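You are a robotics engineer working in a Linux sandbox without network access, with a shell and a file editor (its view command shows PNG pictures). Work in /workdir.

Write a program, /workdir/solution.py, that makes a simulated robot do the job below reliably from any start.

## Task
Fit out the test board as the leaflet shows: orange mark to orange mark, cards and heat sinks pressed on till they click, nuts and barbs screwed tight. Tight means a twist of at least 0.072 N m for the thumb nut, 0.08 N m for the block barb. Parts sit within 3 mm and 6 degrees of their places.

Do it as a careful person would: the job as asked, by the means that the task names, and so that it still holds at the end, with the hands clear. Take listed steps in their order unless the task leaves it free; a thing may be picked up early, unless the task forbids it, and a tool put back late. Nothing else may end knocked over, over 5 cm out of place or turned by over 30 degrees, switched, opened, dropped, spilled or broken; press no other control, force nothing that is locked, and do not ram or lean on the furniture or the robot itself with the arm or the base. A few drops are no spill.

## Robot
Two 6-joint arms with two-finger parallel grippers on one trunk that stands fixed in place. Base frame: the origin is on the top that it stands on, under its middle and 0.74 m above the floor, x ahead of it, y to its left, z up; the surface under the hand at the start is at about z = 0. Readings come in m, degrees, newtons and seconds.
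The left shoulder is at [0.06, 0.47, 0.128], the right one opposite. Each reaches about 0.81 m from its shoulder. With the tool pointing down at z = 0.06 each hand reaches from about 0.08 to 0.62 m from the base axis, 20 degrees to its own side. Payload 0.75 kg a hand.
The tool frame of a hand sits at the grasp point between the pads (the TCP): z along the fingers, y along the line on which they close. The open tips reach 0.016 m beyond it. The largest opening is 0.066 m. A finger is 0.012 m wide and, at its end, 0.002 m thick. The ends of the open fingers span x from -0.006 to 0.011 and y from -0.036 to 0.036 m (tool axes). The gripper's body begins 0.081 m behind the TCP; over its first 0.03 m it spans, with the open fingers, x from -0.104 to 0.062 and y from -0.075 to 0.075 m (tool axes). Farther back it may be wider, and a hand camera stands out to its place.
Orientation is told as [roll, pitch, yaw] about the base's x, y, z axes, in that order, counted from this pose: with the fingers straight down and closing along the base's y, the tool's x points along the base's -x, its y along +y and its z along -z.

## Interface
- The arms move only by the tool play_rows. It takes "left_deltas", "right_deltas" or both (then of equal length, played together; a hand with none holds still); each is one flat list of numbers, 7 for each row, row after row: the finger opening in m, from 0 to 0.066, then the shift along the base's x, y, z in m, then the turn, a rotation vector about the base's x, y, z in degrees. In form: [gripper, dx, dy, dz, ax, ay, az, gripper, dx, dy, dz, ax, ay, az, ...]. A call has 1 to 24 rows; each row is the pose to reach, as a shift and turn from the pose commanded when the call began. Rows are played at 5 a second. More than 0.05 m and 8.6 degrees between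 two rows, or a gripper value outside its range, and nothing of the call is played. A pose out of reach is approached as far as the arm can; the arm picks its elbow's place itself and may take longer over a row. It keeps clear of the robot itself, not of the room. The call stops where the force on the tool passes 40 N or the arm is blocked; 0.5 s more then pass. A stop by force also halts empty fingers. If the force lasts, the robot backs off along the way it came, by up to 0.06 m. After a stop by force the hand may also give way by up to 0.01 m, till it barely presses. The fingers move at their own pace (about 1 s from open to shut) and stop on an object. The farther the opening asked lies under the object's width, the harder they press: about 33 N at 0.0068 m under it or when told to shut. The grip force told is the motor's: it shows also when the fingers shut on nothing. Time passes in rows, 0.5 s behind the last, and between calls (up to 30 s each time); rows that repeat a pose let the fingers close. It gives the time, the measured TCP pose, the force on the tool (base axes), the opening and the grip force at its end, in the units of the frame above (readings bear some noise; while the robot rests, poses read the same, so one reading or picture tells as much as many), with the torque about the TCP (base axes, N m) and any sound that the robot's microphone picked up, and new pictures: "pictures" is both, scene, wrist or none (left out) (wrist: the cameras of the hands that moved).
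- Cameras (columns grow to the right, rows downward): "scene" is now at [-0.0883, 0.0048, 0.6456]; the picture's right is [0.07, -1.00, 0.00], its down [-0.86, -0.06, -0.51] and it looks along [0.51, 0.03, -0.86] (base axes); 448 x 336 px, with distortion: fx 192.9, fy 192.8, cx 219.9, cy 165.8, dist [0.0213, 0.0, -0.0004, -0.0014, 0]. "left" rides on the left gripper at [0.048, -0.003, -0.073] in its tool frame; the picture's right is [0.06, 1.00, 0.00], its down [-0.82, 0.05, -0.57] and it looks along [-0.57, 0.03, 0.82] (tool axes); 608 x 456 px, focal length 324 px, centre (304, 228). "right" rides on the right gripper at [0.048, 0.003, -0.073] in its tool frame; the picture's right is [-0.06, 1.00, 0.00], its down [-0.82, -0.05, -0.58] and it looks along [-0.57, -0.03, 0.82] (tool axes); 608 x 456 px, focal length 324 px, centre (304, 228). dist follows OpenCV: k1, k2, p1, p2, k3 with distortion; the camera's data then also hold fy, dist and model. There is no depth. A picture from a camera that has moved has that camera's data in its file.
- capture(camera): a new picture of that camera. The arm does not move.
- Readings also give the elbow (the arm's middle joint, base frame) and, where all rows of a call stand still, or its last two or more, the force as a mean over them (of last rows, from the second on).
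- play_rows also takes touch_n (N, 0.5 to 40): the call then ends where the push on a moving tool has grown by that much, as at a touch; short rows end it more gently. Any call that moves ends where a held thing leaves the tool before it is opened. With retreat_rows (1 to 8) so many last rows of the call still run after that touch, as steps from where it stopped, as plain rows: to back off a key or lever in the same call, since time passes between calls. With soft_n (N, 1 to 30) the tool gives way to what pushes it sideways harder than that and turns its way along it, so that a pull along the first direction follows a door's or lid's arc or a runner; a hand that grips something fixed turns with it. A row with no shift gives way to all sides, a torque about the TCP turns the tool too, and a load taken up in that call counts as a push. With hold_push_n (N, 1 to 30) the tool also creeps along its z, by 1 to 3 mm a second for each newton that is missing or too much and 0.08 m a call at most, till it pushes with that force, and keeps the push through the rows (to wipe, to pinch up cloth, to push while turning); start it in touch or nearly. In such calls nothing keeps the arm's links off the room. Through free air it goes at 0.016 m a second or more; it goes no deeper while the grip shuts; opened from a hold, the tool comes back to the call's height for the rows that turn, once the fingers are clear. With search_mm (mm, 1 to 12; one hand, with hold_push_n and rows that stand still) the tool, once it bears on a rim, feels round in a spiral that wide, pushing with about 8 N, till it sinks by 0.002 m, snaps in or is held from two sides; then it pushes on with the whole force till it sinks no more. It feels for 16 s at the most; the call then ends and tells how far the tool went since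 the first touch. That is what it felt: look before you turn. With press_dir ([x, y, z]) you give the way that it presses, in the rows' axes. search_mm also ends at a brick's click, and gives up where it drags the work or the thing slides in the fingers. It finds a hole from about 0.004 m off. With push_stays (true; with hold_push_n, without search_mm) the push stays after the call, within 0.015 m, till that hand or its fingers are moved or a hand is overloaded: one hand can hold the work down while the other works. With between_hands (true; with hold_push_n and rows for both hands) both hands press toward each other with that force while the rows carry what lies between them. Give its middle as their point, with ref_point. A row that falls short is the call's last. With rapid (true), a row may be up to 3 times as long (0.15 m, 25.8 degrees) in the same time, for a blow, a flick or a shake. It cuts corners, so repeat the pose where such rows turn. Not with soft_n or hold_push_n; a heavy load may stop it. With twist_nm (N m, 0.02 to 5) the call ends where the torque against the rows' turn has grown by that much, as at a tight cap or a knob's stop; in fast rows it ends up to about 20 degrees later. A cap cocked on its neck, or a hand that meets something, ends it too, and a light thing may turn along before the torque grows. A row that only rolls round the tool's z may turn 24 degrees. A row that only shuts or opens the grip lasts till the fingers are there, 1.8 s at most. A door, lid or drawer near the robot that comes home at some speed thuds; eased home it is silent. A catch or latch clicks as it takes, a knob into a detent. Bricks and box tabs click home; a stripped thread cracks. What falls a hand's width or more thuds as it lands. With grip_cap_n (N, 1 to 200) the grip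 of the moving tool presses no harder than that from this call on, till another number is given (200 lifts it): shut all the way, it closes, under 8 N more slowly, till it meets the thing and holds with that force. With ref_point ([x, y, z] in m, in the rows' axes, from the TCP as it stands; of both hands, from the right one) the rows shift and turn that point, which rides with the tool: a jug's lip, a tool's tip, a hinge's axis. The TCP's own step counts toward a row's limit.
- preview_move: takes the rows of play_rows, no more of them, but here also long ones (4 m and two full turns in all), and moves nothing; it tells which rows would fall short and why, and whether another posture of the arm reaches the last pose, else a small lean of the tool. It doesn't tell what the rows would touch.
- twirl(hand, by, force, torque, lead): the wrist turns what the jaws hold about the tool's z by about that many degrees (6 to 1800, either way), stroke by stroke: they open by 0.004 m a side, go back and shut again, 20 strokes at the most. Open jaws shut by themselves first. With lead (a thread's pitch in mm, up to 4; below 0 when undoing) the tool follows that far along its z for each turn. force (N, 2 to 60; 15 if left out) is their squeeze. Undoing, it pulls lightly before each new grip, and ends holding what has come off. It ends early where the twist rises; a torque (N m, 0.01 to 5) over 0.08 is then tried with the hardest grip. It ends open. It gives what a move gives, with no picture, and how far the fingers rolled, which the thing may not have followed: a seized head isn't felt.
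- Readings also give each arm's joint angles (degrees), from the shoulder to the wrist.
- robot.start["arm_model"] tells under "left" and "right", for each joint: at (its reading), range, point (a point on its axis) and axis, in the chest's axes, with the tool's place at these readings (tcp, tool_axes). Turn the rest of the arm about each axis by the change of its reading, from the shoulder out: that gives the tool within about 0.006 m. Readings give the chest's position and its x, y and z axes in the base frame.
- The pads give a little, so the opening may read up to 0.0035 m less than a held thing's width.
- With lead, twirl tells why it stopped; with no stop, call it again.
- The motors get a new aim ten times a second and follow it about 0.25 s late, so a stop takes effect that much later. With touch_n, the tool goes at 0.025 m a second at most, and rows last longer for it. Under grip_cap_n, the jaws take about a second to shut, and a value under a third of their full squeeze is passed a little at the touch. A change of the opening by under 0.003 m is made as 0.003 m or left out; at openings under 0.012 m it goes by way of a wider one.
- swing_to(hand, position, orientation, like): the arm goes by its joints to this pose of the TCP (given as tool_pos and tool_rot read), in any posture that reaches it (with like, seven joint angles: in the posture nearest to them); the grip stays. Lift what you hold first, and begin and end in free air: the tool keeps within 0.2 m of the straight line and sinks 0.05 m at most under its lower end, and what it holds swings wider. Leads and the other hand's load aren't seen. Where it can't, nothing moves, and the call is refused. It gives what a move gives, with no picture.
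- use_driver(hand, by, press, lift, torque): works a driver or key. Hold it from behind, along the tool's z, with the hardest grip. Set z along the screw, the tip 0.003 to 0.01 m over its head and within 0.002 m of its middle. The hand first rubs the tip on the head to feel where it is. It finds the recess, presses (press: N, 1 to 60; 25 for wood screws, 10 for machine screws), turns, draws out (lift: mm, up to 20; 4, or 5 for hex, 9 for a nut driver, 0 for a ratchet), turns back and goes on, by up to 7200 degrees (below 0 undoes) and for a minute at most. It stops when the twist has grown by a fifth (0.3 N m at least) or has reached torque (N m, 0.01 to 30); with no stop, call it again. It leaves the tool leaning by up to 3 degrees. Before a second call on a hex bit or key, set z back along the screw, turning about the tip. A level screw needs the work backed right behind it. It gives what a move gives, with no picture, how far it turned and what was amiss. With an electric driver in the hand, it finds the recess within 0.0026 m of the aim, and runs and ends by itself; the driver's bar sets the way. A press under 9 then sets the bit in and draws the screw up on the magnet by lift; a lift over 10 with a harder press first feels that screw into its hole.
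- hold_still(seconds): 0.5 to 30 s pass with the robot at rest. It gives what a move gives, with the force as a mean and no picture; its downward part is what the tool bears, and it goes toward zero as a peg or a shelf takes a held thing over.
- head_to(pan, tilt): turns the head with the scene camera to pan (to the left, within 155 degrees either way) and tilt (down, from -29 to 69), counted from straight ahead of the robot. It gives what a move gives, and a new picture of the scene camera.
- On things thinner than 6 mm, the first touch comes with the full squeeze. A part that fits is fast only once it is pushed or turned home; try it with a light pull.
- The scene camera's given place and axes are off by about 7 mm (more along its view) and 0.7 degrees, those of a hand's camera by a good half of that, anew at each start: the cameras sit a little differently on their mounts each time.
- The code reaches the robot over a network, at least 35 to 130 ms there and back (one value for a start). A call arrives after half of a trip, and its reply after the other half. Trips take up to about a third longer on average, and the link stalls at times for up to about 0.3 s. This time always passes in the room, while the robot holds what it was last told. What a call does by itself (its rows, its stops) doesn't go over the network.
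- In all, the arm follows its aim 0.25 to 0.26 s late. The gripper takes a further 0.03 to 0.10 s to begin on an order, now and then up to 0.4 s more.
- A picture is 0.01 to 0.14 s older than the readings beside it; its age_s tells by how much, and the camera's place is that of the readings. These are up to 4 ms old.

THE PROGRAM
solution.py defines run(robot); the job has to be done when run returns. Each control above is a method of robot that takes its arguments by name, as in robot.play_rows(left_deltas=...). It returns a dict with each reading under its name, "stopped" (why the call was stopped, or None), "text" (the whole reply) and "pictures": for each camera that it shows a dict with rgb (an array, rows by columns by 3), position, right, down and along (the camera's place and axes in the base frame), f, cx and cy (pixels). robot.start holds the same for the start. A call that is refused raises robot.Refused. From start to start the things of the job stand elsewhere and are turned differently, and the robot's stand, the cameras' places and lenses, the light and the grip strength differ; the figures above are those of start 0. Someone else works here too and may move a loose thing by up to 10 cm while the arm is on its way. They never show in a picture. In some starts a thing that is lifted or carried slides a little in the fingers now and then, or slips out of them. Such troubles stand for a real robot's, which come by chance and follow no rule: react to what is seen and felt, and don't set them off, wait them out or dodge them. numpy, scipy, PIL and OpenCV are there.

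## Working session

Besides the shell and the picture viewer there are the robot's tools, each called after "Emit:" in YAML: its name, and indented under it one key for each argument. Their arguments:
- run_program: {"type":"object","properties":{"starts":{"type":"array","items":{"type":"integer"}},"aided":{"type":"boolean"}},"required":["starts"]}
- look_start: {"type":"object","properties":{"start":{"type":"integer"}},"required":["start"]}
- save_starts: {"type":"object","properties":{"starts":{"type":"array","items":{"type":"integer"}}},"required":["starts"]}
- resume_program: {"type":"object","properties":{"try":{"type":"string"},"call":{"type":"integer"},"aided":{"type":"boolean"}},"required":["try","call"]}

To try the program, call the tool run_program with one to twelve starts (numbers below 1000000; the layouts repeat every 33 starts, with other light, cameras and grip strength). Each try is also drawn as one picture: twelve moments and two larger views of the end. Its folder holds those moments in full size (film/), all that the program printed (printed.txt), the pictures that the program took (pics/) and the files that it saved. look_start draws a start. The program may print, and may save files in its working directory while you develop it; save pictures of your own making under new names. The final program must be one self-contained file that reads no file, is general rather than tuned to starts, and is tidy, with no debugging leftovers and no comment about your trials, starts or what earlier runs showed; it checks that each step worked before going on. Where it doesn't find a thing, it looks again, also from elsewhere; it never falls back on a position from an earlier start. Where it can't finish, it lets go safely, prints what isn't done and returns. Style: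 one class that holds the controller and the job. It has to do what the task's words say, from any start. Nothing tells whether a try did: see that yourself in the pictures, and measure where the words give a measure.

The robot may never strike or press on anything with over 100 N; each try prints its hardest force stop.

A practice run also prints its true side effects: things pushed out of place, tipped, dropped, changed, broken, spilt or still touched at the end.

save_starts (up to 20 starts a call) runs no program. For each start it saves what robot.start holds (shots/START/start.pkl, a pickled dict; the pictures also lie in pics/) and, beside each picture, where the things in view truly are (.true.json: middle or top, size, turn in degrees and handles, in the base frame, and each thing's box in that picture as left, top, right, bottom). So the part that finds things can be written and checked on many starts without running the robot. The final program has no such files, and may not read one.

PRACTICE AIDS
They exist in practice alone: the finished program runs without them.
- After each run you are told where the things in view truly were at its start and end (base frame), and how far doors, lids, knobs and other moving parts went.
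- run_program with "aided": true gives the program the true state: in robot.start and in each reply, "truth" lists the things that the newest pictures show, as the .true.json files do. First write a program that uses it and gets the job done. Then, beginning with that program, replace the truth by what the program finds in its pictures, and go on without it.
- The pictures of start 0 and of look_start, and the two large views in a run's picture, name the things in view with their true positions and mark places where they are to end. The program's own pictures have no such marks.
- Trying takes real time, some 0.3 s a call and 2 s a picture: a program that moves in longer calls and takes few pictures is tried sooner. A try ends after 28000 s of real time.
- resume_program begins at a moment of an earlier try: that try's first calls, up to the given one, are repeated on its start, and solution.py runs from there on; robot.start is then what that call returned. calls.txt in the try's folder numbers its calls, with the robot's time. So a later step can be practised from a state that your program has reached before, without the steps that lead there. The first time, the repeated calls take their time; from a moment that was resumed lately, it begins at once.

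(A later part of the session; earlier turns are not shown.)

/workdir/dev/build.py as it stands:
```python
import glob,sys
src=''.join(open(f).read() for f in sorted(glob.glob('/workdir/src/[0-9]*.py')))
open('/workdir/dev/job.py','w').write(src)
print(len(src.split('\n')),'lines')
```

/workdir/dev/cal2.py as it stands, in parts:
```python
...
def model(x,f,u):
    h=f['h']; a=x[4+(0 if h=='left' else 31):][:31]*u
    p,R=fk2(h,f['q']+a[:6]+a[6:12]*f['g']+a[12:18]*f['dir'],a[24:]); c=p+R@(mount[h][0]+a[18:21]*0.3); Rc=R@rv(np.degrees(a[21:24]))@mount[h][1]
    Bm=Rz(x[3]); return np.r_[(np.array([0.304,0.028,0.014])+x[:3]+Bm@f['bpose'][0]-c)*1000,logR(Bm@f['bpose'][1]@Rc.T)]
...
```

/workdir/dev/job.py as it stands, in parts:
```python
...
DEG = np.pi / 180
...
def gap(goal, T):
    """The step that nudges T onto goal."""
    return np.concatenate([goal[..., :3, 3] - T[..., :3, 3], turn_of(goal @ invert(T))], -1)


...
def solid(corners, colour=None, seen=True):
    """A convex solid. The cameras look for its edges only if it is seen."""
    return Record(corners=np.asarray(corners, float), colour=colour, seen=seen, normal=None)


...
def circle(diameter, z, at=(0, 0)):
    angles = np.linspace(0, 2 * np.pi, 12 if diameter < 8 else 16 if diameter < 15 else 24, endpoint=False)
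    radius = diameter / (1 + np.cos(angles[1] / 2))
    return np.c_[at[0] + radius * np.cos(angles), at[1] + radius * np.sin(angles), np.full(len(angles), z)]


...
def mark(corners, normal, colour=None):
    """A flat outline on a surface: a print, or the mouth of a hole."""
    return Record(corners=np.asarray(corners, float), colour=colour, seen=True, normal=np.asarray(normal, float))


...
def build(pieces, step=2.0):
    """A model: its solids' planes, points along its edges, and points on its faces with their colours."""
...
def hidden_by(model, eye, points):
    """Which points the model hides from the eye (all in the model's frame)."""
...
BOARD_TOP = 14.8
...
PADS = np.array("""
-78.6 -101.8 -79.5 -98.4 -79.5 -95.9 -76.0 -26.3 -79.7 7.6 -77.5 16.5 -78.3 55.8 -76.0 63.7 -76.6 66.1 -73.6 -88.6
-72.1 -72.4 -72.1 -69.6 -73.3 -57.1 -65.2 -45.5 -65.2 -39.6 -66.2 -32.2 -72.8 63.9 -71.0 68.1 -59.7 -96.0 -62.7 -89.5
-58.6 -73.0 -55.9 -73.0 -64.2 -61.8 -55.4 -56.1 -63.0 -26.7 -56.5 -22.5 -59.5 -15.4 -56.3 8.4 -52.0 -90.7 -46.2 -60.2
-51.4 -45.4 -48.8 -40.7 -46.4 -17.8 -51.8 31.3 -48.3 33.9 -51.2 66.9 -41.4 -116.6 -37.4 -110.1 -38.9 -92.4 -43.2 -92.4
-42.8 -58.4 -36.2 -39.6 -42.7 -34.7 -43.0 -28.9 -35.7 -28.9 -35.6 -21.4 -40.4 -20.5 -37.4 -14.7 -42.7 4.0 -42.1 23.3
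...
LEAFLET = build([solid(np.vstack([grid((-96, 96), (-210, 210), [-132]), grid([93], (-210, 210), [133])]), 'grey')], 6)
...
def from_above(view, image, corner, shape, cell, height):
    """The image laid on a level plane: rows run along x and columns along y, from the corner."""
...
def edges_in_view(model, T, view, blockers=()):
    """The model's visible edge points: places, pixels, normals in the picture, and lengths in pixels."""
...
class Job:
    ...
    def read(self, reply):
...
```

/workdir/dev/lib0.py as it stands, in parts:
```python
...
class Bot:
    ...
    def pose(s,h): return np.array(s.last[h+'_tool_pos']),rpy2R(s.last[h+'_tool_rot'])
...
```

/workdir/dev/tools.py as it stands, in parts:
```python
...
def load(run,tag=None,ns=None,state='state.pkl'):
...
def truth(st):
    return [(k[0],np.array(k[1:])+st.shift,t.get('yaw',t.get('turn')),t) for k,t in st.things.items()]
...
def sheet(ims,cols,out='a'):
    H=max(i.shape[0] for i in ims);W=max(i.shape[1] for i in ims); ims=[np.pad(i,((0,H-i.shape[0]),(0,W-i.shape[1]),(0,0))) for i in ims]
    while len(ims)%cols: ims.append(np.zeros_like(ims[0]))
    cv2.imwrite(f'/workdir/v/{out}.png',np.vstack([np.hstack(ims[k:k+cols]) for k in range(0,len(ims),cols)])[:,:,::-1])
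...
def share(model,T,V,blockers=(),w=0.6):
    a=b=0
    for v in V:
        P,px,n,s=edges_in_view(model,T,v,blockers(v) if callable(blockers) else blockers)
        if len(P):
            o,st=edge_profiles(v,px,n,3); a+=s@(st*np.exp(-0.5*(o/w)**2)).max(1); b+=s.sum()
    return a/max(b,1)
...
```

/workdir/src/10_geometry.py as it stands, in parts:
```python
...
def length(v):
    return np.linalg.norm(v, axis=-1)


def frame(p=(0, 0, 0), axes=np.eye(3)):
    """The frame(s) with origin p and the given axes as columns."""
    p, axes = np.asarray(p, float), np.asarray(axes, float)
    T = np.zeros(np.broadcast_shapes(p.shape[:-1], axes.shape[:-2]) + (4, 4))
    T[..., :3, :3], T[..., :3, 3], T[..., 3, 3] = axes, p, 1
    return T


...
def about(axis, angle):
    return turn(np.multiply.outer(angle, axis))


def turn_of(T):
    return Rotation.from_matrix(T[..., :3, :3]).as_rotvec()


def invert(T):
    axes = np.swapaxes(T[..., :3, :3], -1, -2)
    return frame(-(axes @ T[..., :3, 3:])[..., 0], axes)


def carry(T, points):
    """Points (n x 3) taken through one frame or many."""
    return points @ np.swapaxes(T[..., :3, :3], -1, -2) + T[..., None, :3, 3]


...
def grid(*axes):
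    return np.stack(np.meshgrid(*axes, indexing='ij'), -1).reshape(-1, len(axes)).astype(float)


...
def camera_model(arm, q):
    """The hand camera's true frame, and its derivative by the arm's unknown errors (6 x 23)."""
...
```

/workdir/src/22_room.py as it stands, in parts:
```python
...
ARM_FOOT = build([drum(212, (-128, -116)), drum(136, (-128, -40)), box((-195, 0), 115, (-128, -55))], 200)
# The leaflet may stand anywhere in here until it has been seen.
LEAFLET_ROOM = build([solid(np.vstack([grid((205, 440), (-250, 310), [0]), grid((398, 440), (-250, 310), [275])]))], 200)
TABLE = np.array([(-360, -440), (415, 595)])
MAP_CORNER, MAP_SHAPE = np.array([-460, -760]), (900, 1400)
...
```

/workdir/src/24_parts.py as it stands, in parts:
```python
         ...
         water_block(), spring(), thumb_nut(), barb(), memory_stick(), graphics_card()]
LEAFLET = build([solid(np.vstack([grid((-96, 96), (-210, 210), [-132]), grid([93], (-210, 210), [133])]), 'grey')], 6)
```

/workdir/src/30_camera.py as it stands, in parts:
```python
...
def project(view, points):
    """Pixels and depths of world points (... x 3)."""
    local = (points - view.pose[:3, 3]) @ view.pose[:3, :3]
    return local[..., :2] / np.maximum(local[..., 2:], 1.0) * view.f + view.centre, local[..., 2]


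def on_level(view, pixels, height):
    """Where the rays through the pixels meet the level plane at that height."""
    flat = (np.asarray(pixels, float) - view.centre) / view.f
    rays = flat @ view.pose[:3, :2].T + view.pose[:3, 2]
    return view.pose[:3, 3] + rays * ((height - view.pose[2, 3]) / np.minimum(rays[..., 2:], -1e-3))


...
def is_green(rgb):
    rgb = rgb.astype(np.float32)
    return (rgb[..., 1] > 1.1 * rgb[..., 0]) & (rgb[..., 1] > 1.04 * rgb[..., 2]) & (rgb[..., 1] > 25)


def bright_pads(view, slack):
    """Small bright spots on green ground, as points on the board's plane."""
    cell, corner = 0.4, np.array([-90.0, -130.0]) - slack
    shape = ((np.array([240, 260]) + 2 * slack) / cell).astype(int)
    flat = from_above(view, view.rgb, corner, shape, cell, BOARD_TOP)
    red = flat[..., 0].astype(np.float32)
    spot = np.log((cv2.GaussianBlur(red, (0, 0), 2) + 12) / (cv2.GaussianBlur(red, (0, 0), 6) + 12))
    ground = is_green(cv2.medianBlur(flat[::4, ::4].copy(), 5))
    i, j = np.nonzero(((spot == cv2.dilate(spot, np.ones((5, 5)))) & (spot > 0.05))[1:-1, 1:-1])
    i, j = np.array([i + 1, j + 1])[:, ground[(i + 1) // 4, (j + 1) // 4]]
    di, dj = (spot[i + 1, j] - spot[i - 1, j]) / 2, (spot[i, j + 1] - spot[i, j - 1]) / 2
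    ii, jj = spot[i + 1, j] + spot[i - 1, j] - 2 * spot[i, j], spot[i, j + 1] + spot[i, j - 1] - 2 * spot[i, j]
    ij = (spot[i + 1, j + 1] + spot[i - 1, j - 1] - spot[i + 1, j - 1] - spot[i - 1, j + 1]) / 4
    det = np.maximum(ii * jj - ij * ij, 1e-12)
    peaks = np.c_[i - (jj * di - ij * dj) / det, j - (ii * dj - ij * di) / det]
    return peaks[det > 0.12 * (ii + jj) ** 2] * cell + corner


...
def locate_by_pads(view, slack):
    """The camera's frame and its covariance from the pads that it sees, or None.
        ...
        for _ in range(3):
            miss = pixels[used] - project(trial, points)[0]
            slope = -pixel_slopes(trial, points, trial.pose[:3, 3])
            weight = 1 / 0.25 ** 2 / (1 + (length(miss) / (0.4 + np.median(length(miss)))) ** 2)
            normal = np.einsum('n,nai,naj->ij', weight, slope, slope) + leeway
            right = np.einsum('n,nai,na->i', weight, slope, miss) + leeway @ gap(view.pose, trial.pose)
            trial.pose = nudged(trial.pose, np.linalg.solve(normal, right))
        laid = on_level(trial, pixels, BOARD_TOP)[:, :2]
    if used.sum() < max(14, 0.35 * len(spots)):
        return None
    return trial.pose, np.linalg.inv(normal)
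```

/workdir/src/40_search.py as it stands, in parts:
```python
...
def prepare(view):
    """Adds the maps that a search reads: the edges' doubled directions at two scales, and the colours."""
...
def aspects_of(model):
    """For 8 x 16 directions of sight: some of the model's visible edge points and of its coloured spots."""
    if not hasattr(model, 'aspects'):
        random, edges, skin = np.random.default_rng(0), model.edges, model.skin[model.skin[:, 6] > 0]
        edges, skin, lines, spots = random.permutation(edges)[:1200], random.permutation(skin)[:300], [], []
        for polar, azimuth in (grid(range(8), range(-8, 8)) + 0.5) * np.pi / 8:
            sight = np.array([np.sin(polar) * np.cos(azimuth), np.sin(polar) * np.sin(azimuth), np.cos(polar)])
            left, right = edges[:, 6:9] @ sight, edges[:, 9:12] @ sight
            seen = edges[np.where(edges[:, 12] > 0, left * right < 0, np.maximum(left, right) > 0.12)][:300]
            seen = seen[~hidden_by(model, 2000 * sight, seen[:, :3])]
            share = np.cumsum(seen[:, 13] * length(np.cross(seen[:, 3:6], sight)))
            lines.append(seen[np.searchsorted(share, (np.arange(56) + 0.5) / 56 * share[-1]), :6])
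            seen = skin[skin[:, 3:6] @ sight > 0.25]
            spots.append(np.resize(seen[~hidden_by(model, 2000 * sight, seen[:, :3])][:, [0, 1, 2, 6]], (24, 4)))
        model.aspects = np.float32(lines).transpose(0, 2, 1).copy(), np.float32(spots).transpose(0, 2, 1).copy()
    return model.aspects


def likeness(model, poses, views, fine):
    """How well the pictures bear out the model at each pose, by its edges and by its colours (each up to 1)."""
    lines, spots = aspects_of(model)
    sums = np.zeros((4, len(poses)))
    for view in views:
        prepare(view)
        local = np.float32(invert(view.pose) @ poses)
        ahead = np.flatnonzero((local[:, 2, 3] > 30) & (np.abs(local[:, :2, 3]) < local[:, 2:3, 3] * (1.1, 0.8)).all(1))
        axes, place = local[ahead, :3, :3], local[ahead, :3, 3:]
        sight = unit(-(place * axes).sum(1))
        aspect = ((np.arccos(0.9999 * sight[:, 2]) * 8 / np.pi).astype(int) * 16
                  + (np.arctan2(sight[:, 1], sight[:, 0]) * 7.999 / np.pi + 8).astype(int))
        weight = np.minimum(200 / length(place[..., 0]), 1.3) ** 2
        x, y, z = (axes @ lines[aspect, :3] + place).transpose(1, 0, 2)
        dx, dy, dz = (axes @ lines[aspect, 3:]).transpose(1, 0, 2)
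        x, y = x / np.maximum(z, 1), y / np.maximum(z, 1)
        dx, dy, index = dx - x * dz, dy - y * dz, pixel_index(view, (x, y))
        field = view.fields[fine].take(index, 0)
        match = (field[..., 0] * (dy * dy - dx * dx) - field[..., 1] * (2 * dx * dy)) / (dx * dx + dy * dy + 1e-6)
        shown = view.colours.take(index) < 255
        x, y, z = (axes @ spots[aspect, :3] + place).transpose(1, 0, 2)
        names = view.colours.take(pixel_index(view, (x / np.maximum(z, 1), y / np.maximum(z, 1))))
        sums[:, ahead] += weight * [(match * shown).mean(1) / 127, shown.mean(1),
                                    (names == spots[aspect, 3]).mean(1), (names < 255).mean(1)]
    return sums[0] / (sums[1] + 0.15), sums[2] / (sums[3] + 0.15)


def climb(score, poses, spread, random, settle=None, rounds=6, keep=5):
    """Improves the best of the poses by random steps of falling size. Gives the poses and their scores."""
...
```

```bash
cd /workdir && python3 - <<'E'
import sys; sys.path.insert(0,'/workdir/dev')
from tools import *
V,st=load('013_start13',tag='survey')
sheet([cv2.resize(v.rgb,(456,342),interpolation=cv2.INTER_AREA) for v in V[::2][:12]],4)
E
```

```text
(no output)
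```

View /workdir/v/a.png

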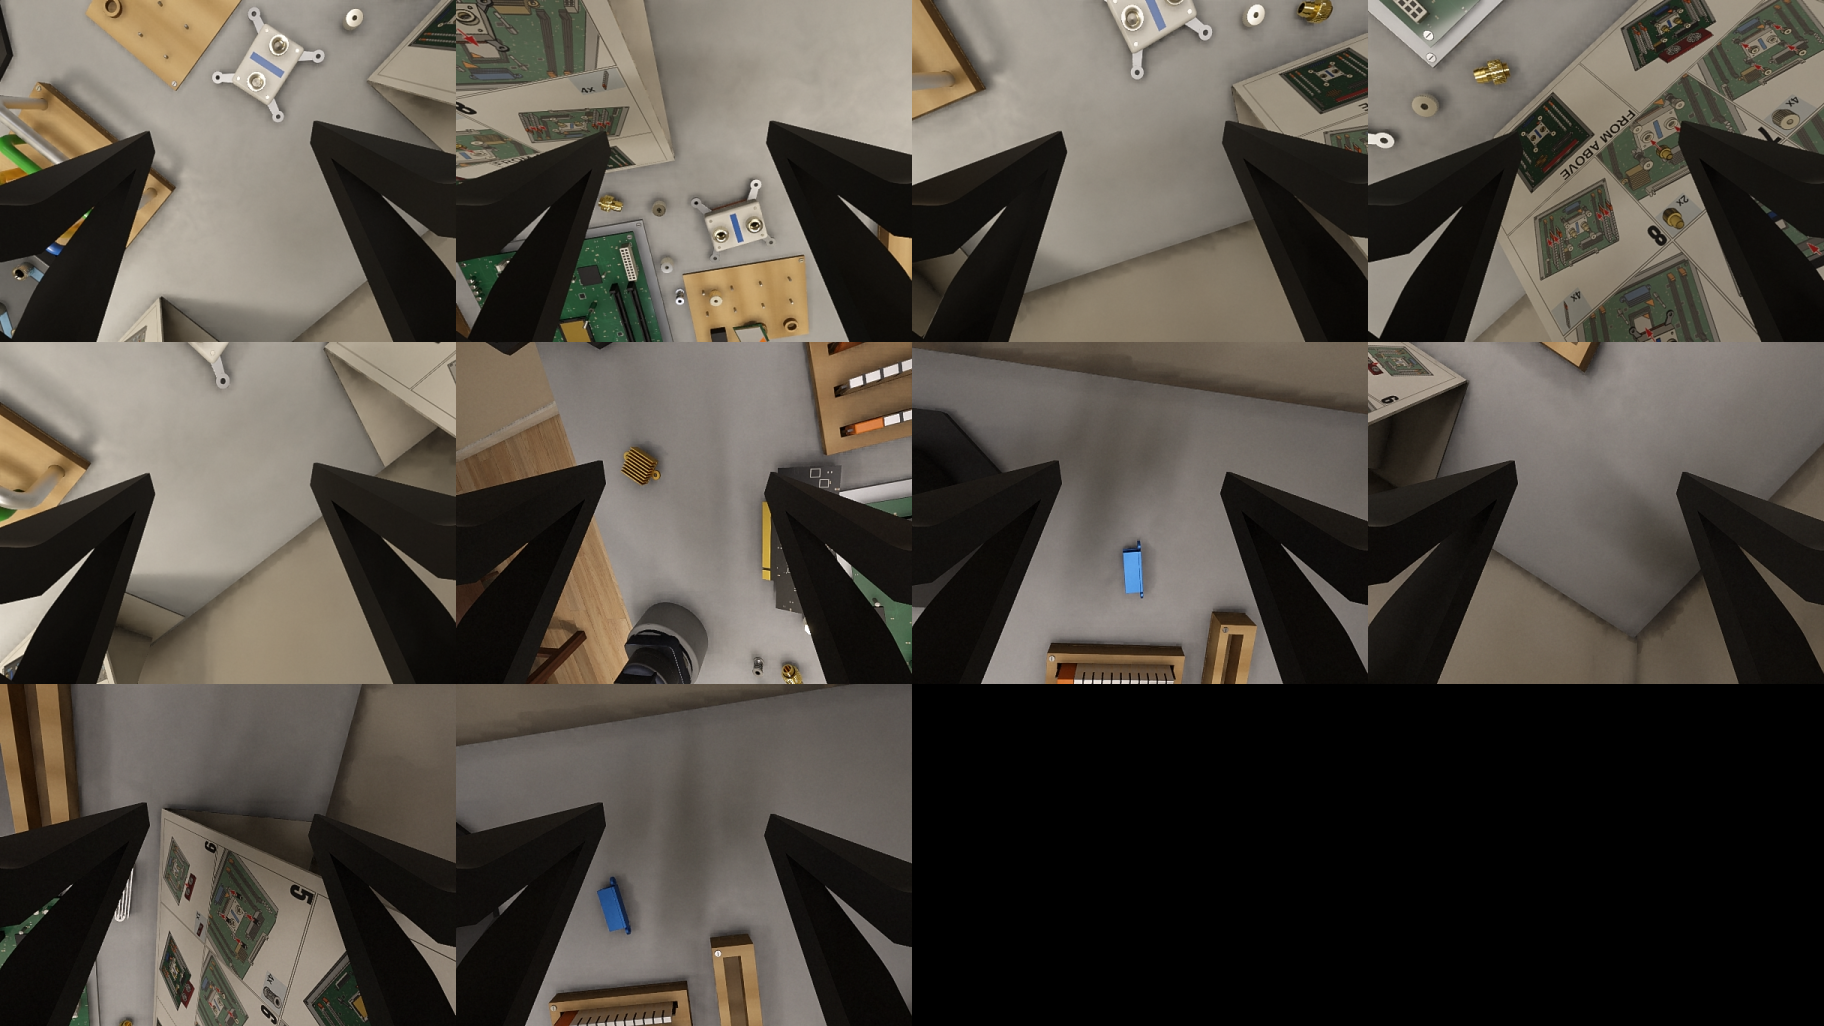

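```bash
cd /workdir && cat > dev/d1.py <<'E'
import sys; sys.path.insert(0,'/workdir/dev')
from tools import *
V,st=load('013_start4'); T=frame((317,66,132))@about(Z,-2*DEG)
def over(v,items):
    im=v.rgb.copy()
    for m,T in items:
        P,px,n,s=edges_in_view(m,T,v,v.blockers)
        for p in px: cv2.circle(im,(int(p[0]*4),int(p[1]*4)),4,(255,0,255),-1,cv2.LINE_AA,2)
    cv2.putText(im,'%d %s'%(v.n,v.tag),(2,12),0,0.4,(255,255,0),1); return im
n=[len(edges_in_view(LEAFLET,T,v,v.blockers)[0]) for v in V]; print(list(zip([v.n for v in V],n)))
sheet([over(V[i],[(LEAFLET,T)]) for i in np.argsort(n)[::-1][:6]],3)
E
python3 dev/d1.py
```

```text
[(6, 61), (8, 33), (10, 0), (12, 0), (14, 0), (16, 22), (18, 156), (20, 11), (22, 8), (31, 69), (33, 16), (35, 0), (37, 0), (39, 80), (41, 29), (43, 97), (45, 34), (54, 59), (56, 0), (58, 25), (60, 0), (62, 56), (64, 0), (66, 43), (68, 0), (70, 13), (72, 0), (75, 59), (77, 0), (79, 100), (81, 0), (83, 43), (85, 0), (87, 80), (89, 100), (91, 0), (93, 0), (95, 206), (97, 30)]
```

View /workdir/v/a.png

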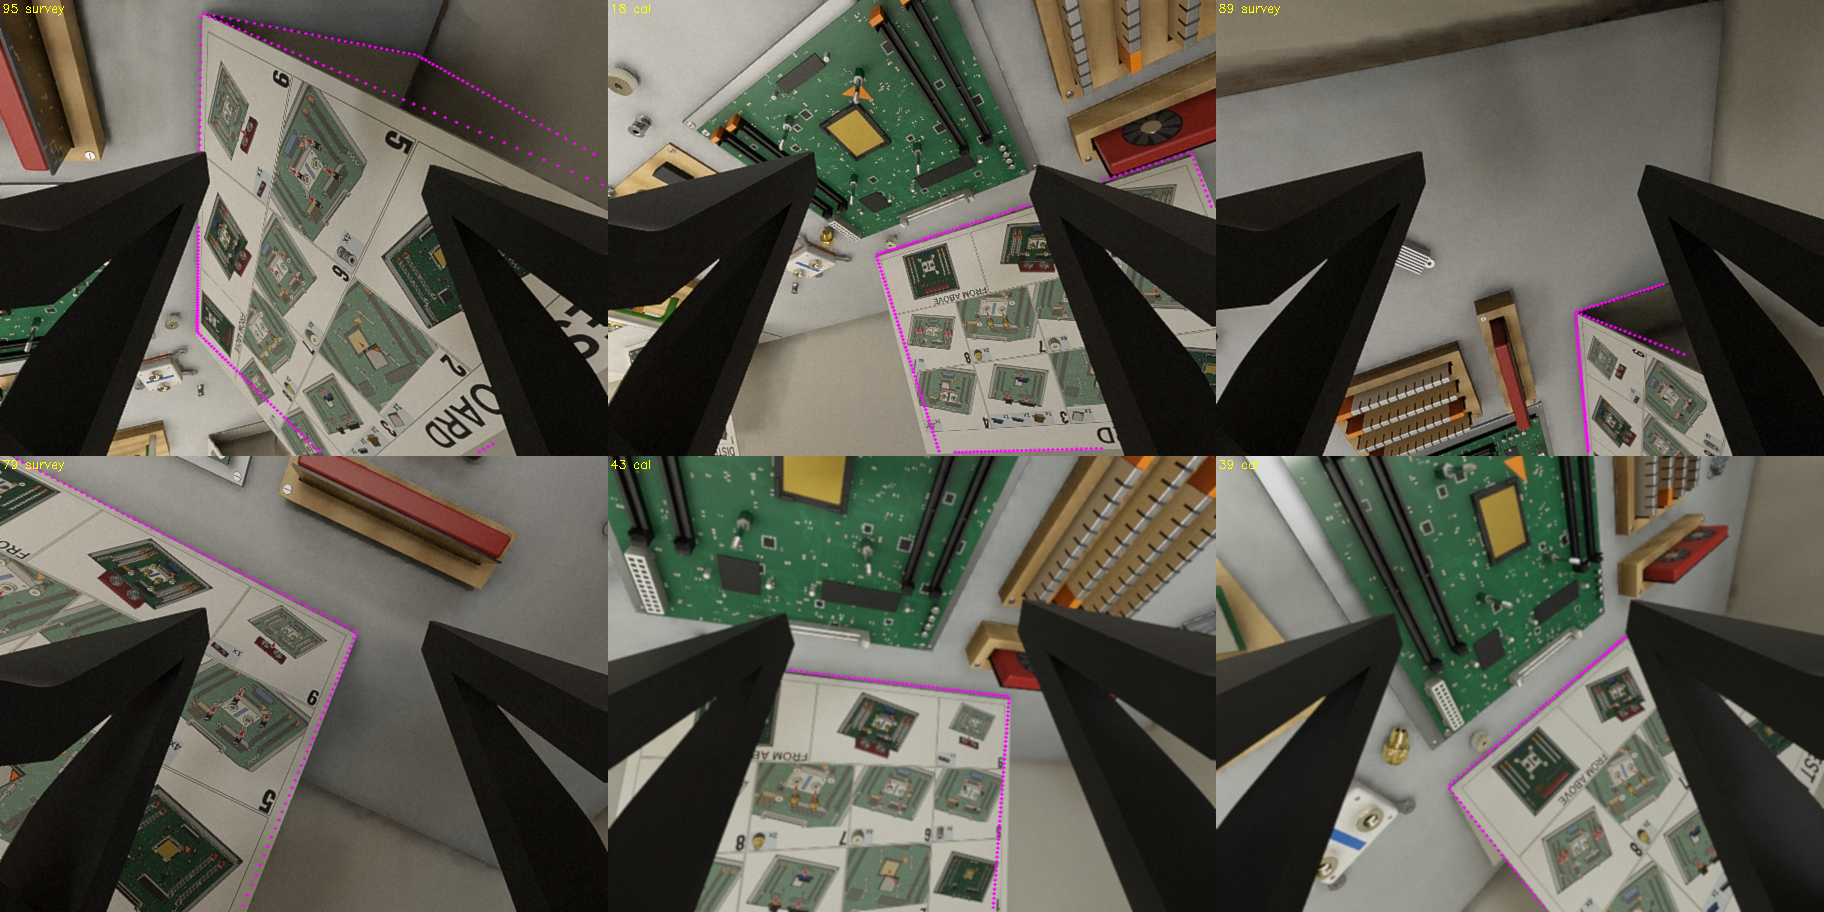

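```bash
cd /workdir && cat > dev/d1.py <<'E'
import sys; sys.path.insert(0,'/workdir/dev')
from tools import *
V,st=load('013_start4'); T=frame((317,66,0))@about(Z,-2*DEG)
print([t for n,c,y,t in truth(st) if n=='leaflet'])
def mk(r,h): return build([solid(np.vstack([grid((-96, 96), (-210, 210), [0]), grid([r], (-210, 210), [h])]), 'grey')], 6)
W=[v for v in V if v.n in(95,18,89,79,43,39,87,31)]
for h in (265,):
  print([(r,round(share(mk(r,h),T,W,lambda v:v.blockers,1.0),2)) for r in range(20,96,4)])
E
python3 dev/d1.py
```

```text
[{'name': 'leaflet', 'centre': [0.62, 0.091, 0.133], 'size': [0.42, 0.193, 0.265], 'yaw': -92.0, 'tilt': 0, 'foot_top_z': [0.0, 0.265]}]
[(20, np.float64(0.39)), (24, np.float64(0.39)), (28, np.float64(0.4)), (32, np.float64(0.4)), (36, np.float64(0.42)), (40, np.float64(0.43)), (44, np.float64(0.46)), (48, np.float64(0.5)), (52, np.float64(0.56)), (56, np.float64(0.51)), (60, np.float64(0.45)), (64, np.float64(0.42)), (68, np.float64(0.41)), (72, np.float64(0.4)), (76, np.float64(0.4)), (80, np.float64(0.39)), (84, np.float64(0.39)), (88, np.float64(0.38)), (92, np.float64(0.38))]
```

```bash
cd /workdir && python3 - <<'E'
s=open('src/24_parts.py').read()
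a=s.index('LEAFLET = ')
s=s[:a].rstrip('\n')+'\n'
open('src/24_parts.py','w').write(s)
s=open('src/22_room.py').read()
s=s.replace('''# The leaflet may stand anywhere in here until it has been seen.
LEAFLET_ROOM = build([solid(np.vstack([grid((205, 440), (-250, 310), [0]), grid((398, 440), (-250, 310), [275])]))], 200)
''','''LEAFLET = build([solid(np.vstack([grid((-96, 96), (-210, 210), [0]), grid([52.5], (-210, 210), [265])]), seen=False),
                 mark([(-96.3, -210, 0), (-96.3, 210, 0), (52.2, 210, 265), (52.2, -210, 265)], (-0.87, 0, 0.49), 'grey')], 6)
# The leaflet may stand anywhere in here until it has been seen.
LEAFLET_ROOM = build([solid(np.vstack([grid((205, 440), (-275, 310), [0]), grid((355, 440), (-275, 310), [275])]))], 200)
''')
open('src/22_room.py','w').write(s)
s=open('src/40_search.py').read()
s=s.replace('''            seen = seen[~hidden_by(model, 2000 * sight, seen[:, :3])]
            share''','''            seen = seen[~hidden_by(model, 2000 * sight, seen[:, :3])] if len(seen) else edges
            share''')
s=s.replace('''            spots.append(np.resize(seen[~hidden_by(model, 2000 * sight, seen[:, :3])][:, [0, 1, 2, 6]], (24, 4)))
''','''            seen = seen[~hidden_by(model, 2000 * sight, seen[:, :3])] if len(seen) else skin
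            spots.append(np.resize(seen[:, [0, 1, 2, 6]], (24, 4)))
''')
s=s.replace('''    sums = np.zeros((4, len(poses)))
    for view in views:
        prepare(view)
        local = np.float32(invert(view.pose) @ poses)
        ahead = np.flatnonzero((local[:, 2, 3] > 30) & (np.abs(local[:, :2, 3]) < local[:, 2:3, 3] * (1.1, 0.8)).all(1))
        axes, place = local[ahead, :3, :3], local[ahead, :3, 3:]
''','''    sums, poses, size = np.zeros((4, len(poses))), np.float32(poses), length(model.corners).max()
    for view in views:
        back = np.float32(invert(view.pose))
        place = carry(back, poses[:, :3, 3])
        ahead = np.flatnonzero((np.abs(place[:, :2]) < place[:, 2:] * (0.94, 0.7) + size).all(1)
                               & (length(place) < 480 + size))
        if not len(ahead):
            continue
        prepare(view)
        axes, place = back[:3, :3] @ poses[ahead, :3, :3], place[ahead, :, None]
''')
open('src/40_search.py','w').write(s)
E
python3 dev/build.py
cat > dev/d2.py <<'E'
import sys; sys.path.insert(0,'/workdir/dev')
from tools import *
def find_leaflet(views,random):
    seeds=grid(np.arange(300,345,5),np.arange(-80,105,5),np.radians([-4,-2,0,2,4]))
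    poses=frame(seeds*(1,1,0))@about(Z,seeds[:,2])
    score=lambda p,f:likeness(LEAFLET,p,views,f)[0]
    return climb(score,poses,np.array([3,3,0,0,0,1*DEG]),random)
for r in sorted(glob.glob('/workdir/runs/01[23]_*')):
    V,st=load(os.path.basename(r)); out=''
    for W in ([v for v in V if v.tag=='cal'],V):
        t=time.process_time(); P,s=find_leaflet(W,np.random.default_rng(0)); out+=' | %s %.1f %s %.1fs'%(P[0,:2,3].round(1),turn_of(P[0])[2]/DEG,s[:3],time.process_time()-t)
    print(os.path.basename(r),out,[(c,y) for n,c,y,t in truth(st) if n=='leaflet'])
E
python3 dev/d2.py
```

```text
1320 lines
012_start0  | [322.2  49.8] 0.1 [0.49 0.49 0.49] 0.5s | [320.8  50.6] 0.1 [0.58 0.58 0.58] 0.6s []
012_start23  | [322.3  -6.1] -0.5 [0.58 0.58 0.58] 0.5s | [323.   -5.3] -0.5 [0.64 0.64 0.64] 0.7s [(array([322.,  -6., 133.]), -91.0)]
012_start9  | [313.8  71.6] 2.1 [0.52 0.52 0.5 ] 0.6s | [312.6  71.8] 3.3 [0.59 0.59 0.59] 0.8s []
013_start13  | [325.9  15.8] 0.2 [0.56 0.56 0.56] 0.6s | [325.2  16.4] -0.1 [0.61 0.61 0.61] 0.6s []
013_start16  | [320.8   9.4] -2.5 [0.55 0.55 0.53] 0.6s | [321.    9.1] -1.8 [0.59 0.59 0.59] 0.6s []
013_start20  | [317.4  27.7] 1.7 [0.55 0.55 0.55] 0.5s | [317.9  28.3] 2.3 [0.6  0.6  0.59] 0.8s []
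013_start26  | [321.1 -39.6] -1.8 [0.44 0.44 0.44] 1.0s | [321.1 -39.6] -1.8 [0.44 0.44 0.44] 0.1s [(array([322., -39., 133.]), -92.0)]
013_start3  | [321.5  16.6] 1.1 [0.48 0.48 0.48] 0.5s | [320.9  20.4] 0.1 [0.55 0.55 0.55] 0.6s []
013_start30  | [316.7 -29.2] -1.4 [0.51 0.5  0.5 ] 0.6s | [316.9 -26.5] -1.2 [0.59 0.59 0.59] 0.7s []
013_start4  | [320.6  66.7] -2.4 [0.48 0.48 0.48] 0.5s | [316.7  66.2] -2.5 [0.59 0.59 0.59] 0.6s [(array([317.,  66., 133.]), -92.0)]
013_start5  | [328.6   6.3] -0.9 [0.52 0.52 0.51] 0.5s | [326.1   7.9] -0.4 [0.58 0.58 0.58] 0.6s []
```

```bash
cd /workdir && cut -c1-260 runs/013_start26/out.txt | tail -30; python3 - <<'E'
import sys; sys.path.insert(0,'/workdir/dev')
from tools import *
V,st=load('013_start26')
print([(v.n,v.arm.name[0],bool(v.fix)) for v in V])
W=[v for v in V if v.arm.name==V[-1].arm.name]
sheet([cv2.resize(v.rgb,(304,228),interpolation=cv2.INTER_AREA) for v in W[:18]],6)
E
```

```text
base [-302. -228.    0.]
fingers left [-0.02  0.06  1.08] [ 0.05  0.2  -0.05] 0.62 hand 1.3024572693877359 mount [-1.78  1.74  1.92]
left 31 10 [ 0.97 -0.34 -0.24 -3.32 -1.51 -2.46 -0.05  0.08 -0.07 -0.01] base [-309.45 -221.29    0.  ] 3.705693039
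Traceback (most recent call last):
  File "solution.py", line 12, in run
    j.furnish(75,30); views+=j.calibrate(a); print(a.name,j.n,len(views),a.errors[:10]/DEG,'base',j.base[:3,3],time.process_time())
                             ~~~~~~~~~~~^^^
  File "/workdir/dev/job.py", line 1239, in calibrate
    raise Setback(f'the {arm.name} camera cannot make out the board')
job.Setback: the right camera cannot make out the board

saved state.pkl 73 calls 143 s real 6.4 s cpu
[(6, 'l', True), (8, 'l', True), (10, 'l', False), (12, 'l', True), (14, 'l', False), (16, 'l', True), (18, 'l', True), (20, 'l', True), (22, 'l', True), (24, 'l', True), (33, 'r', False), (35, 'r', False), (37, 'r', False), (39, 'r', False), (41, 'r', False), (43, 'r', False), (45, 'r', False), (47, 'r', False), (49, 'r', False), (51, 'r', True), (53, 'r', False), (55, 'r', False), (57, 'r', False), (59, 'r', False), (61, 'r', False), (63, 'r', False), (65, 'r', False), (67, 'r', True), (69, 'r', False), (71, 'r', False), (73, 'r', False)]
```

View /workdir/v/a.png

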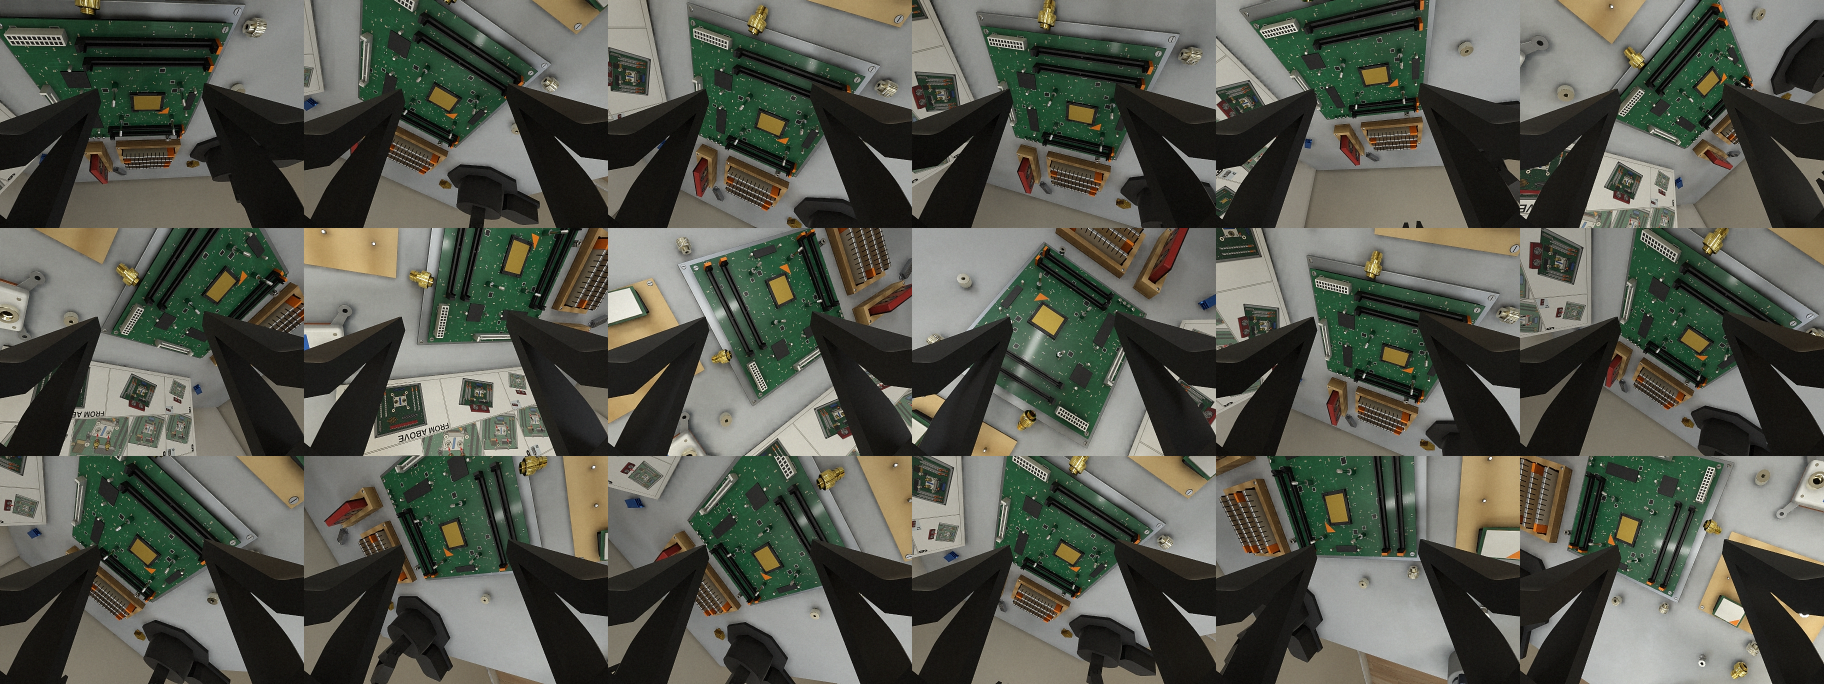

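```bash
cd /workdir && cat > dev/d3.py <<'E'
import sys; sys.path.insert(0,'/workdir/dev')
from tools import *
V,st=load('013_start26'); W=[v for v in V if v.arm.name=='right']; arm=W[0].arm
print(arm.errors[:10]/DEG,arm.errors[10:13])
for v in W:
    p0=v.pose; v.pose,sl=camera_model(arm,v.q); out=''
    for slack in (8,14,30,60):
        f=locate_by_pads(v,slack); out+=' | %d %d '%(slack,len(bright_pads(v,slack)))+('-' if f is None else str(gap(f[0],v.pose)[:3].round(1)))
    sp=np.sqrt(np.diag(sl@arm.doubt@sl.T))
    print(v.n,bool(v.fix),v.pose[:3,3].round(),round(3*(length(sp[:2])+250*length(sp[3:]))),out)
E
python3 dev/d3.py
```

```text
[ 0.13 -0.34  0.9  -1.87  1.64  0.21 -0.04  0.01 -0.06  0.  ] [ 8.67 -0.23  0.09]
33 False [  14. -199.  175.] 13  | 8 475 - | 14 463 - | 30 463 - | 60 476 -
35 False [  20. -190.  218.] 11  | 8 522 [-2.9 -1.9 -1.8] | 14 533 - | 30 533 - | 60 532 -
37 False [  -7. -188.  214.] 14  | 8 587 - | 14 590 - | 30 590 - | 60 589 -
39 False [ -12. -194.  214.] 14  | 8 596 - | 14 609 - | 30 609 - | 60 608 -
41 False [ -32. -191.  233.] 14  | 8 586 - | 14 586 - | 30 586 - | 60 582 -
43 False [  41. -246.  223.] 13  | 8 495 - | 14 503 - | 30 503 - | 60 492 -
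45 False [   8. -224.  212.] 14  | 8 481 - | 14 499 - | 30 499 - | 60 494 -
47 False [  30. -208.  228.] 12  | 8 402 [-2.6  1.5  0.6] | 14 395 [-2.6  1.6  0.7] | 30 395 [-2.6  1.6  0.7] | 60 396 [-2.6  1.5  0.6]
49 False [   9. -173.  260.] 6  | 8 484 [-0.5  1.9  1. ] | 14 484 [-0.6  1.9  1. ] | 30 484 [-0.6  1.9  1. ] | 60 494 [-0.5  1.9  1. ]
51 True [ 19. -99. 263.] 2  | 8 436 [0.  0.1 0. ] | 14 450 [0.  0.1 0. ] | 30 450 [0.  0.1 0. ] | 60 438 [0.  0.1 0. ]
53 False [   1. -213.  212.] 14  | 8 551 - | 14 550 - | 30 550 - | 60 581 -
55 False [  34. -200.  217.] 13  | 8 542 - | 14 534 - | 30 534 - | 60 552 -
57 False [ -10. -209.  200.] 12  | 8 529 - | 14 536 - | 30 536 - | 60 528 -
59 False [  30. -173.  260.] 8  | 8 534 - | 14 534 - | 30 534 - | 60 550 -
61 False [  53. -175.  248.] 10  | 8 557 - | 14 553 - | 30 553 - | 60 532 -
63 False [  28. -215.  244.] 11  | 8 556 - | 14 573 - | 30 573 - | 60 568 -
65 False [  15. -168.  245.] 6  | 8 422 - | 14 429 - | 30 429 - | 60 413 -
67 True [  20. -166.  287.] 2  | 8 509 [-0.2 -0.  -0.1] | 14 513 - | 30 513 - | 60 507 [-0.1 -0.1 -0.1]
69 False [ -78. -237.  240.] 18  | 8 530 - | 14 520 - | 30 520 - | 60 512 -
71 False [ -77. -172.  215.] 17  | 8 508 - | 14 504 - | 30 504 - | 60 496 -
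73 False [-107. -212.  219.] 16  | 8 526 - | 14 544 - | 30 544 - | 60 546 -
```

```bash
cd /workdir && cat > dev/d3.py <<'E'
import sys; sys.path.insert(0,'/workdir/dev')
from tools import *
import job
def spots_of(view, slack):
    cell, corner = 0.4, np.array([-90.0, -130.0]) - slack
    shape = ((np.array([240, 260]) + 2 * slack) / cell).astype(int)
    flat = from_above(view, view.rgb, corner, shape, cell, BOARD_TOP)
    red = flat[..., 0].astype(np.float32)
    spot = np.log((cv2.GaussianBlur(red, (0, 0), 2) + 12) / (cv2.GaussianBlur(red, (0, 0), 6) + 12))
    P=bright_pads(view,slack); ij=((P-corner)/cell).round().astype(int).clip(0,shape-1)
    return P,spot[ij[:,0],ij[:,1]],flat
tree=cKDTree(PADS); ims=[]
for r in ['013_start26','013_start4','013_start13','012_start9']:
  V,st=load(r)
  for name in ('left','right'):
    for v in [v for v in V if v.fix and v.arm.name==name][:2]:
        v.pose=v.fix[0]; P,s,flat=spots_of(v,8); m=tree.query(P)[0]<0.6
        print(r,v.n,len(P),m.sum(),'matched',np.percentile(s[m],[10,50,90]),'other',np.percentile(s[~m],[10,50,90]),'top100',m[np.argsort(-s)[:100]].sum(),'top200',m[np.argsort(-s)[:200]].sum())
        if v.n in(67,) and r=='013_start26':
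            flat=flat.copy()
            for p,k in zip(P,m): cv2.circle(flat,tuple(((p+(98,138))/0.4)[::-1].round().astype(int)),5,(0,255,255) if k else (255,0,0))
            ims.append(flat)
sheet(ims,1)
E
python3 dev/d3.py
```

```text
013_start26 6 324 159 matched [0.23 0.38 0.51] other [0.07 0.25 0.53] top100 57 top200 128
013_start26 8 339 169 matched [0.17 0.31 0.43] other [0.08 0.19 0.46] top100 64 top200 126
013_start26 51 434 181 matched [0.18 0.33 0.46] other [0.06 0.23 0.51] top100 39 top200 107
013_start26 67 514 181 matched [0.22 0.35 0.54] other [0.06 0.22 0.45] top100 58 top200 112
013_start4 6 359 168 matched [0.14 0.25 0.41] other [0.07 0.19 0.39] top100 58 top200 116
013_start4 8 132 63 matched [0.1  0.23 0.41] other [0.08 0.23 0.49] top100 49 top200 63
013_start4 31 329 172 matched [0.15 0.25 0.4 ] other [0.07 0.2  0.43] top100 53 top200 119
013_start4 33 347 145 matched [0.14 0.27 0.4 ] other [0.07 0.2  0.41] top100 48 top200 104
013_start13 6 341 163 matched [0.13 0.25 0.39] other [0.06 0.18 0.4 ] top100 51 top200 116
013_start13 8 148 75 matched [0.1  0.21 0.38] other [0.08 0.26 0.54] top100 53 top200 75
013_start13 39 223 117 matched [0.28 0.4  0.56] other [0.1  0.32 0.54] top100 64 top200 115
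013_start13 41 259 145 matched [0.29 0.41 0.54] other [0.08 0.26 0.54] top100 76 top200 135
012_start9 38 314 150 matched [0.12 0.2  0.33] other [0.08 0.17 0.35] top100 52 top200 111
012_start9 40 288 142 matched [0.12 0.25 0.38] other [0.06 0.19 0.37] top100 56 top200 112
012_start9 8 331 129 matched [0.15 0.27 0.4 ] other [0.06 0.13 0.4 ] top100 57 top200 115
012_start9 12 446 180 matched [0.18 0.31 0.4 ] other [0.06 0.15 0.42] top100 50 top200 123
```

View /workdir/v/a.png

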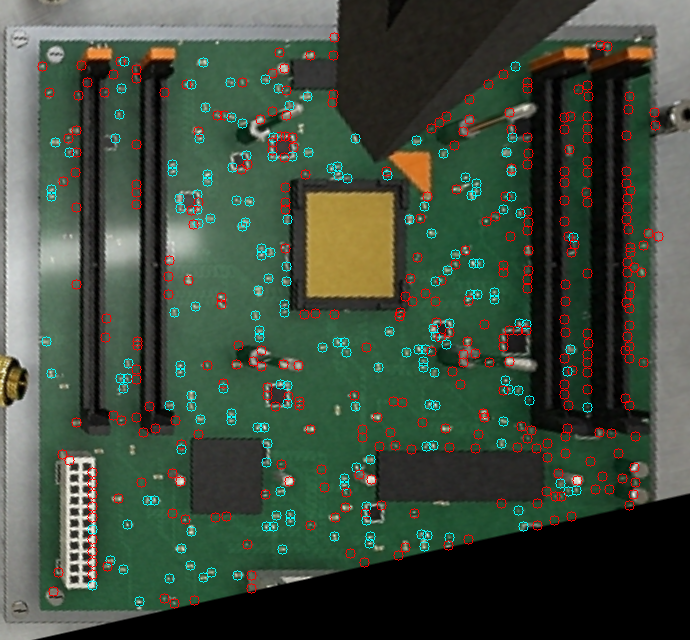

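```bash
cd /workdir && python3 - <<'E'
s=open('src/30_camera.py').read()
s=s.replace('''    spot = np.log((cv2.GaussianBlur(red, (0, 0), 2) + 12) / (cv2.GaussianBlur(red, (0, 0), 6) + 12))
    ground = is_green(cv2.medianBlur(flat[::4, ::4].copy(), 5))
''','''    sharp, around = cv2.GaussianBlur(red, (0, 0), 2) + 12, cv2.medianBlur(flat[::4, ::4].copy(), 5)
    spot = np.log(sharp / (cv2.GaussianBlur(red, (0, 0), 6) + 12))
    ground = is_green(around) & (around[..., 1] > 0.55 * np.median(around[is_green(around), 1]))
''')
s=s.replace('''    i, j = np.array([i + 1, j + 1])[:, ground[(i + 1) // 4, (j + 1) // 4]]
''','''    i, j = i + 1, j + 1
    i, j = np.array([i, j])[:, ground[i // 4, j // 4] & (sharp[i, j] > 1.2 * (around[i // 4, j // 4, 0] + 12.0))]
''')
s=s.replace("if used.sum() < max(14, 0.35 * len(spots)):","if used.sum() < 11 + 0.2 * len(spots):")
s=s.replace("    ground = is_green(around) & (around[..., 1] > 0.55 * np.median(around[is_green(around), 1]))","    ground = is_green(around)\n    ground &= around[..., 1] > 0.55 * np.median(np.r_[around[ground, 1], 0])")
open('src/30_camera.py','w').write(s)
E
python3 dev/build.py
cat > dev/d3.py <<'E'
import sys; sys.path.insert(0,'/workdir/dev')
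from tools import *
tree=cKDTree(PADS)
for r in sorted(glob.glob('/workdir/runs/01[23]_*')):
  V,st=load(os.path.basename(r),tag='cal'); out=''
  for arm in st.arms:
    raw=Record(**vars(arm)); raw.errors=np.zeros(23); sh=[]
    for v in [v for v in V if v.arm is arm]:
        good=v.pose; v.pose=camera_model(raw,v.q)[0]; f=locate_by_pads(v,60)
        out+='-' if f is None else ('+' if length(gap(f[0],good)[:3])<(2 if v.fix else 12) else 'X')
        if f: v.pose=f[0]; P=bright_pads(v,8); m=tree.query(P)[0]<0.6; sh.append((m.sum(),m.mean()))
    out+=' %s  '%np.mean(sh,0)
  print(os.path.basename(r),out)
E
python3 dev/d3.py
```

```text
1323 lines
012_start0 ++++++++ [95.62  0.56]  ++++++++ [129.38   0.62]  
012_start23 -+++--+++ [141.     0.59]  +++++++-+ [158.25   0.6 ]  
012_start9 ++++++++ [105.38   0.57]  ++++++++++-+ [138.64   0.59]  
013_start13 +++++++++++++ [117.54   0.54]  +++++++- [153.14   0.61]  
013_start16 +++++++++++ [117.27   0.54]  ++++++++ [149.38   0.59]  
013_start20 ++++++++ [103.12   0.62]  ++++++++ [157.     0.62]  
013_start26 ++++++++++ [145.5    0.56]  +++++++++++++++++++++ [165.48   0.52]  
013_start3 +++++++++ [133.44   0.62]  ++++++++ [121.88   0.61]  
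013_start30 ++++++++++++ [126.08   0.57]  ++++++++ [159.62   0.58]  
013_start4 +++++++++ [115.44   0.6 ]  ++++++++ [120.12   0.58]  
013_start5 --+-++-+ [112.25   0.63]  ++++++++ [147.     0.61]  
```

```bash
cd /workdir && cat > dev/d3.py <<'E'
import sys; sys.path.insert(0,'/workdir/dev')
from tools import *
for r in ['013_start5','012_start23']:
  V,st=load(r,tag='cal')
  for arm in st.arms[:1]:
    raw=Record(**vars(arm)); raw.errors=np.zeros(23); print(arm.errors[:6]/DEG)
    for v in [v for v in V if v.arm is arm]:
        px=project(v,np.array([[30,0,BOARD_TOP]]))[0]; v.pose=camera_model(raw,v.q)[0]; print(v.n,(on_level(v,px,BOARD_TOP)-(30,0,0))[0,:2],[locate_by_pads(v,s) is not None for s in (60,80,100)])
E
python3 dev/d3.py
```

```text
[ 2.35 -0.24 -0.19 -7.11  1.76  1.37]
29 [19.14 32.45] [False, False, False]
31 [ 18.19 -14.7 ] [False, True, False]
33 [  9.64 -16.31] [True, True, True]
35 [21.68 66.17] [False, False, False]
37 [26.69  0.37] [True, True, True]
39 [7.88 6.92] [True, True, True]
41 [-5.92 66.72] [False, False, False]
43 [20.89 -6.73] [True, True, True]
[-1.53  0.13 -0.04  4.57  0.09 -5.3 ]
6 [-11.94  -8.43] [False, False, False]
8 [-10.58  -5.11] [True, True, True]
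10 [ 22.76 -42.25] [True, True, True]
12 [-2.65 -0.17] [True, True, True]
14 [ 57.68 -36.68] [False, False, False]
16 [-18.53 -18.32] [False, False, False]
18 [ 2.19 12.1 ] [True, True, True]
20 [-5.93 -9.66] [True, True, True]
22 [  1.45 -10.12] [True, True, True]
```

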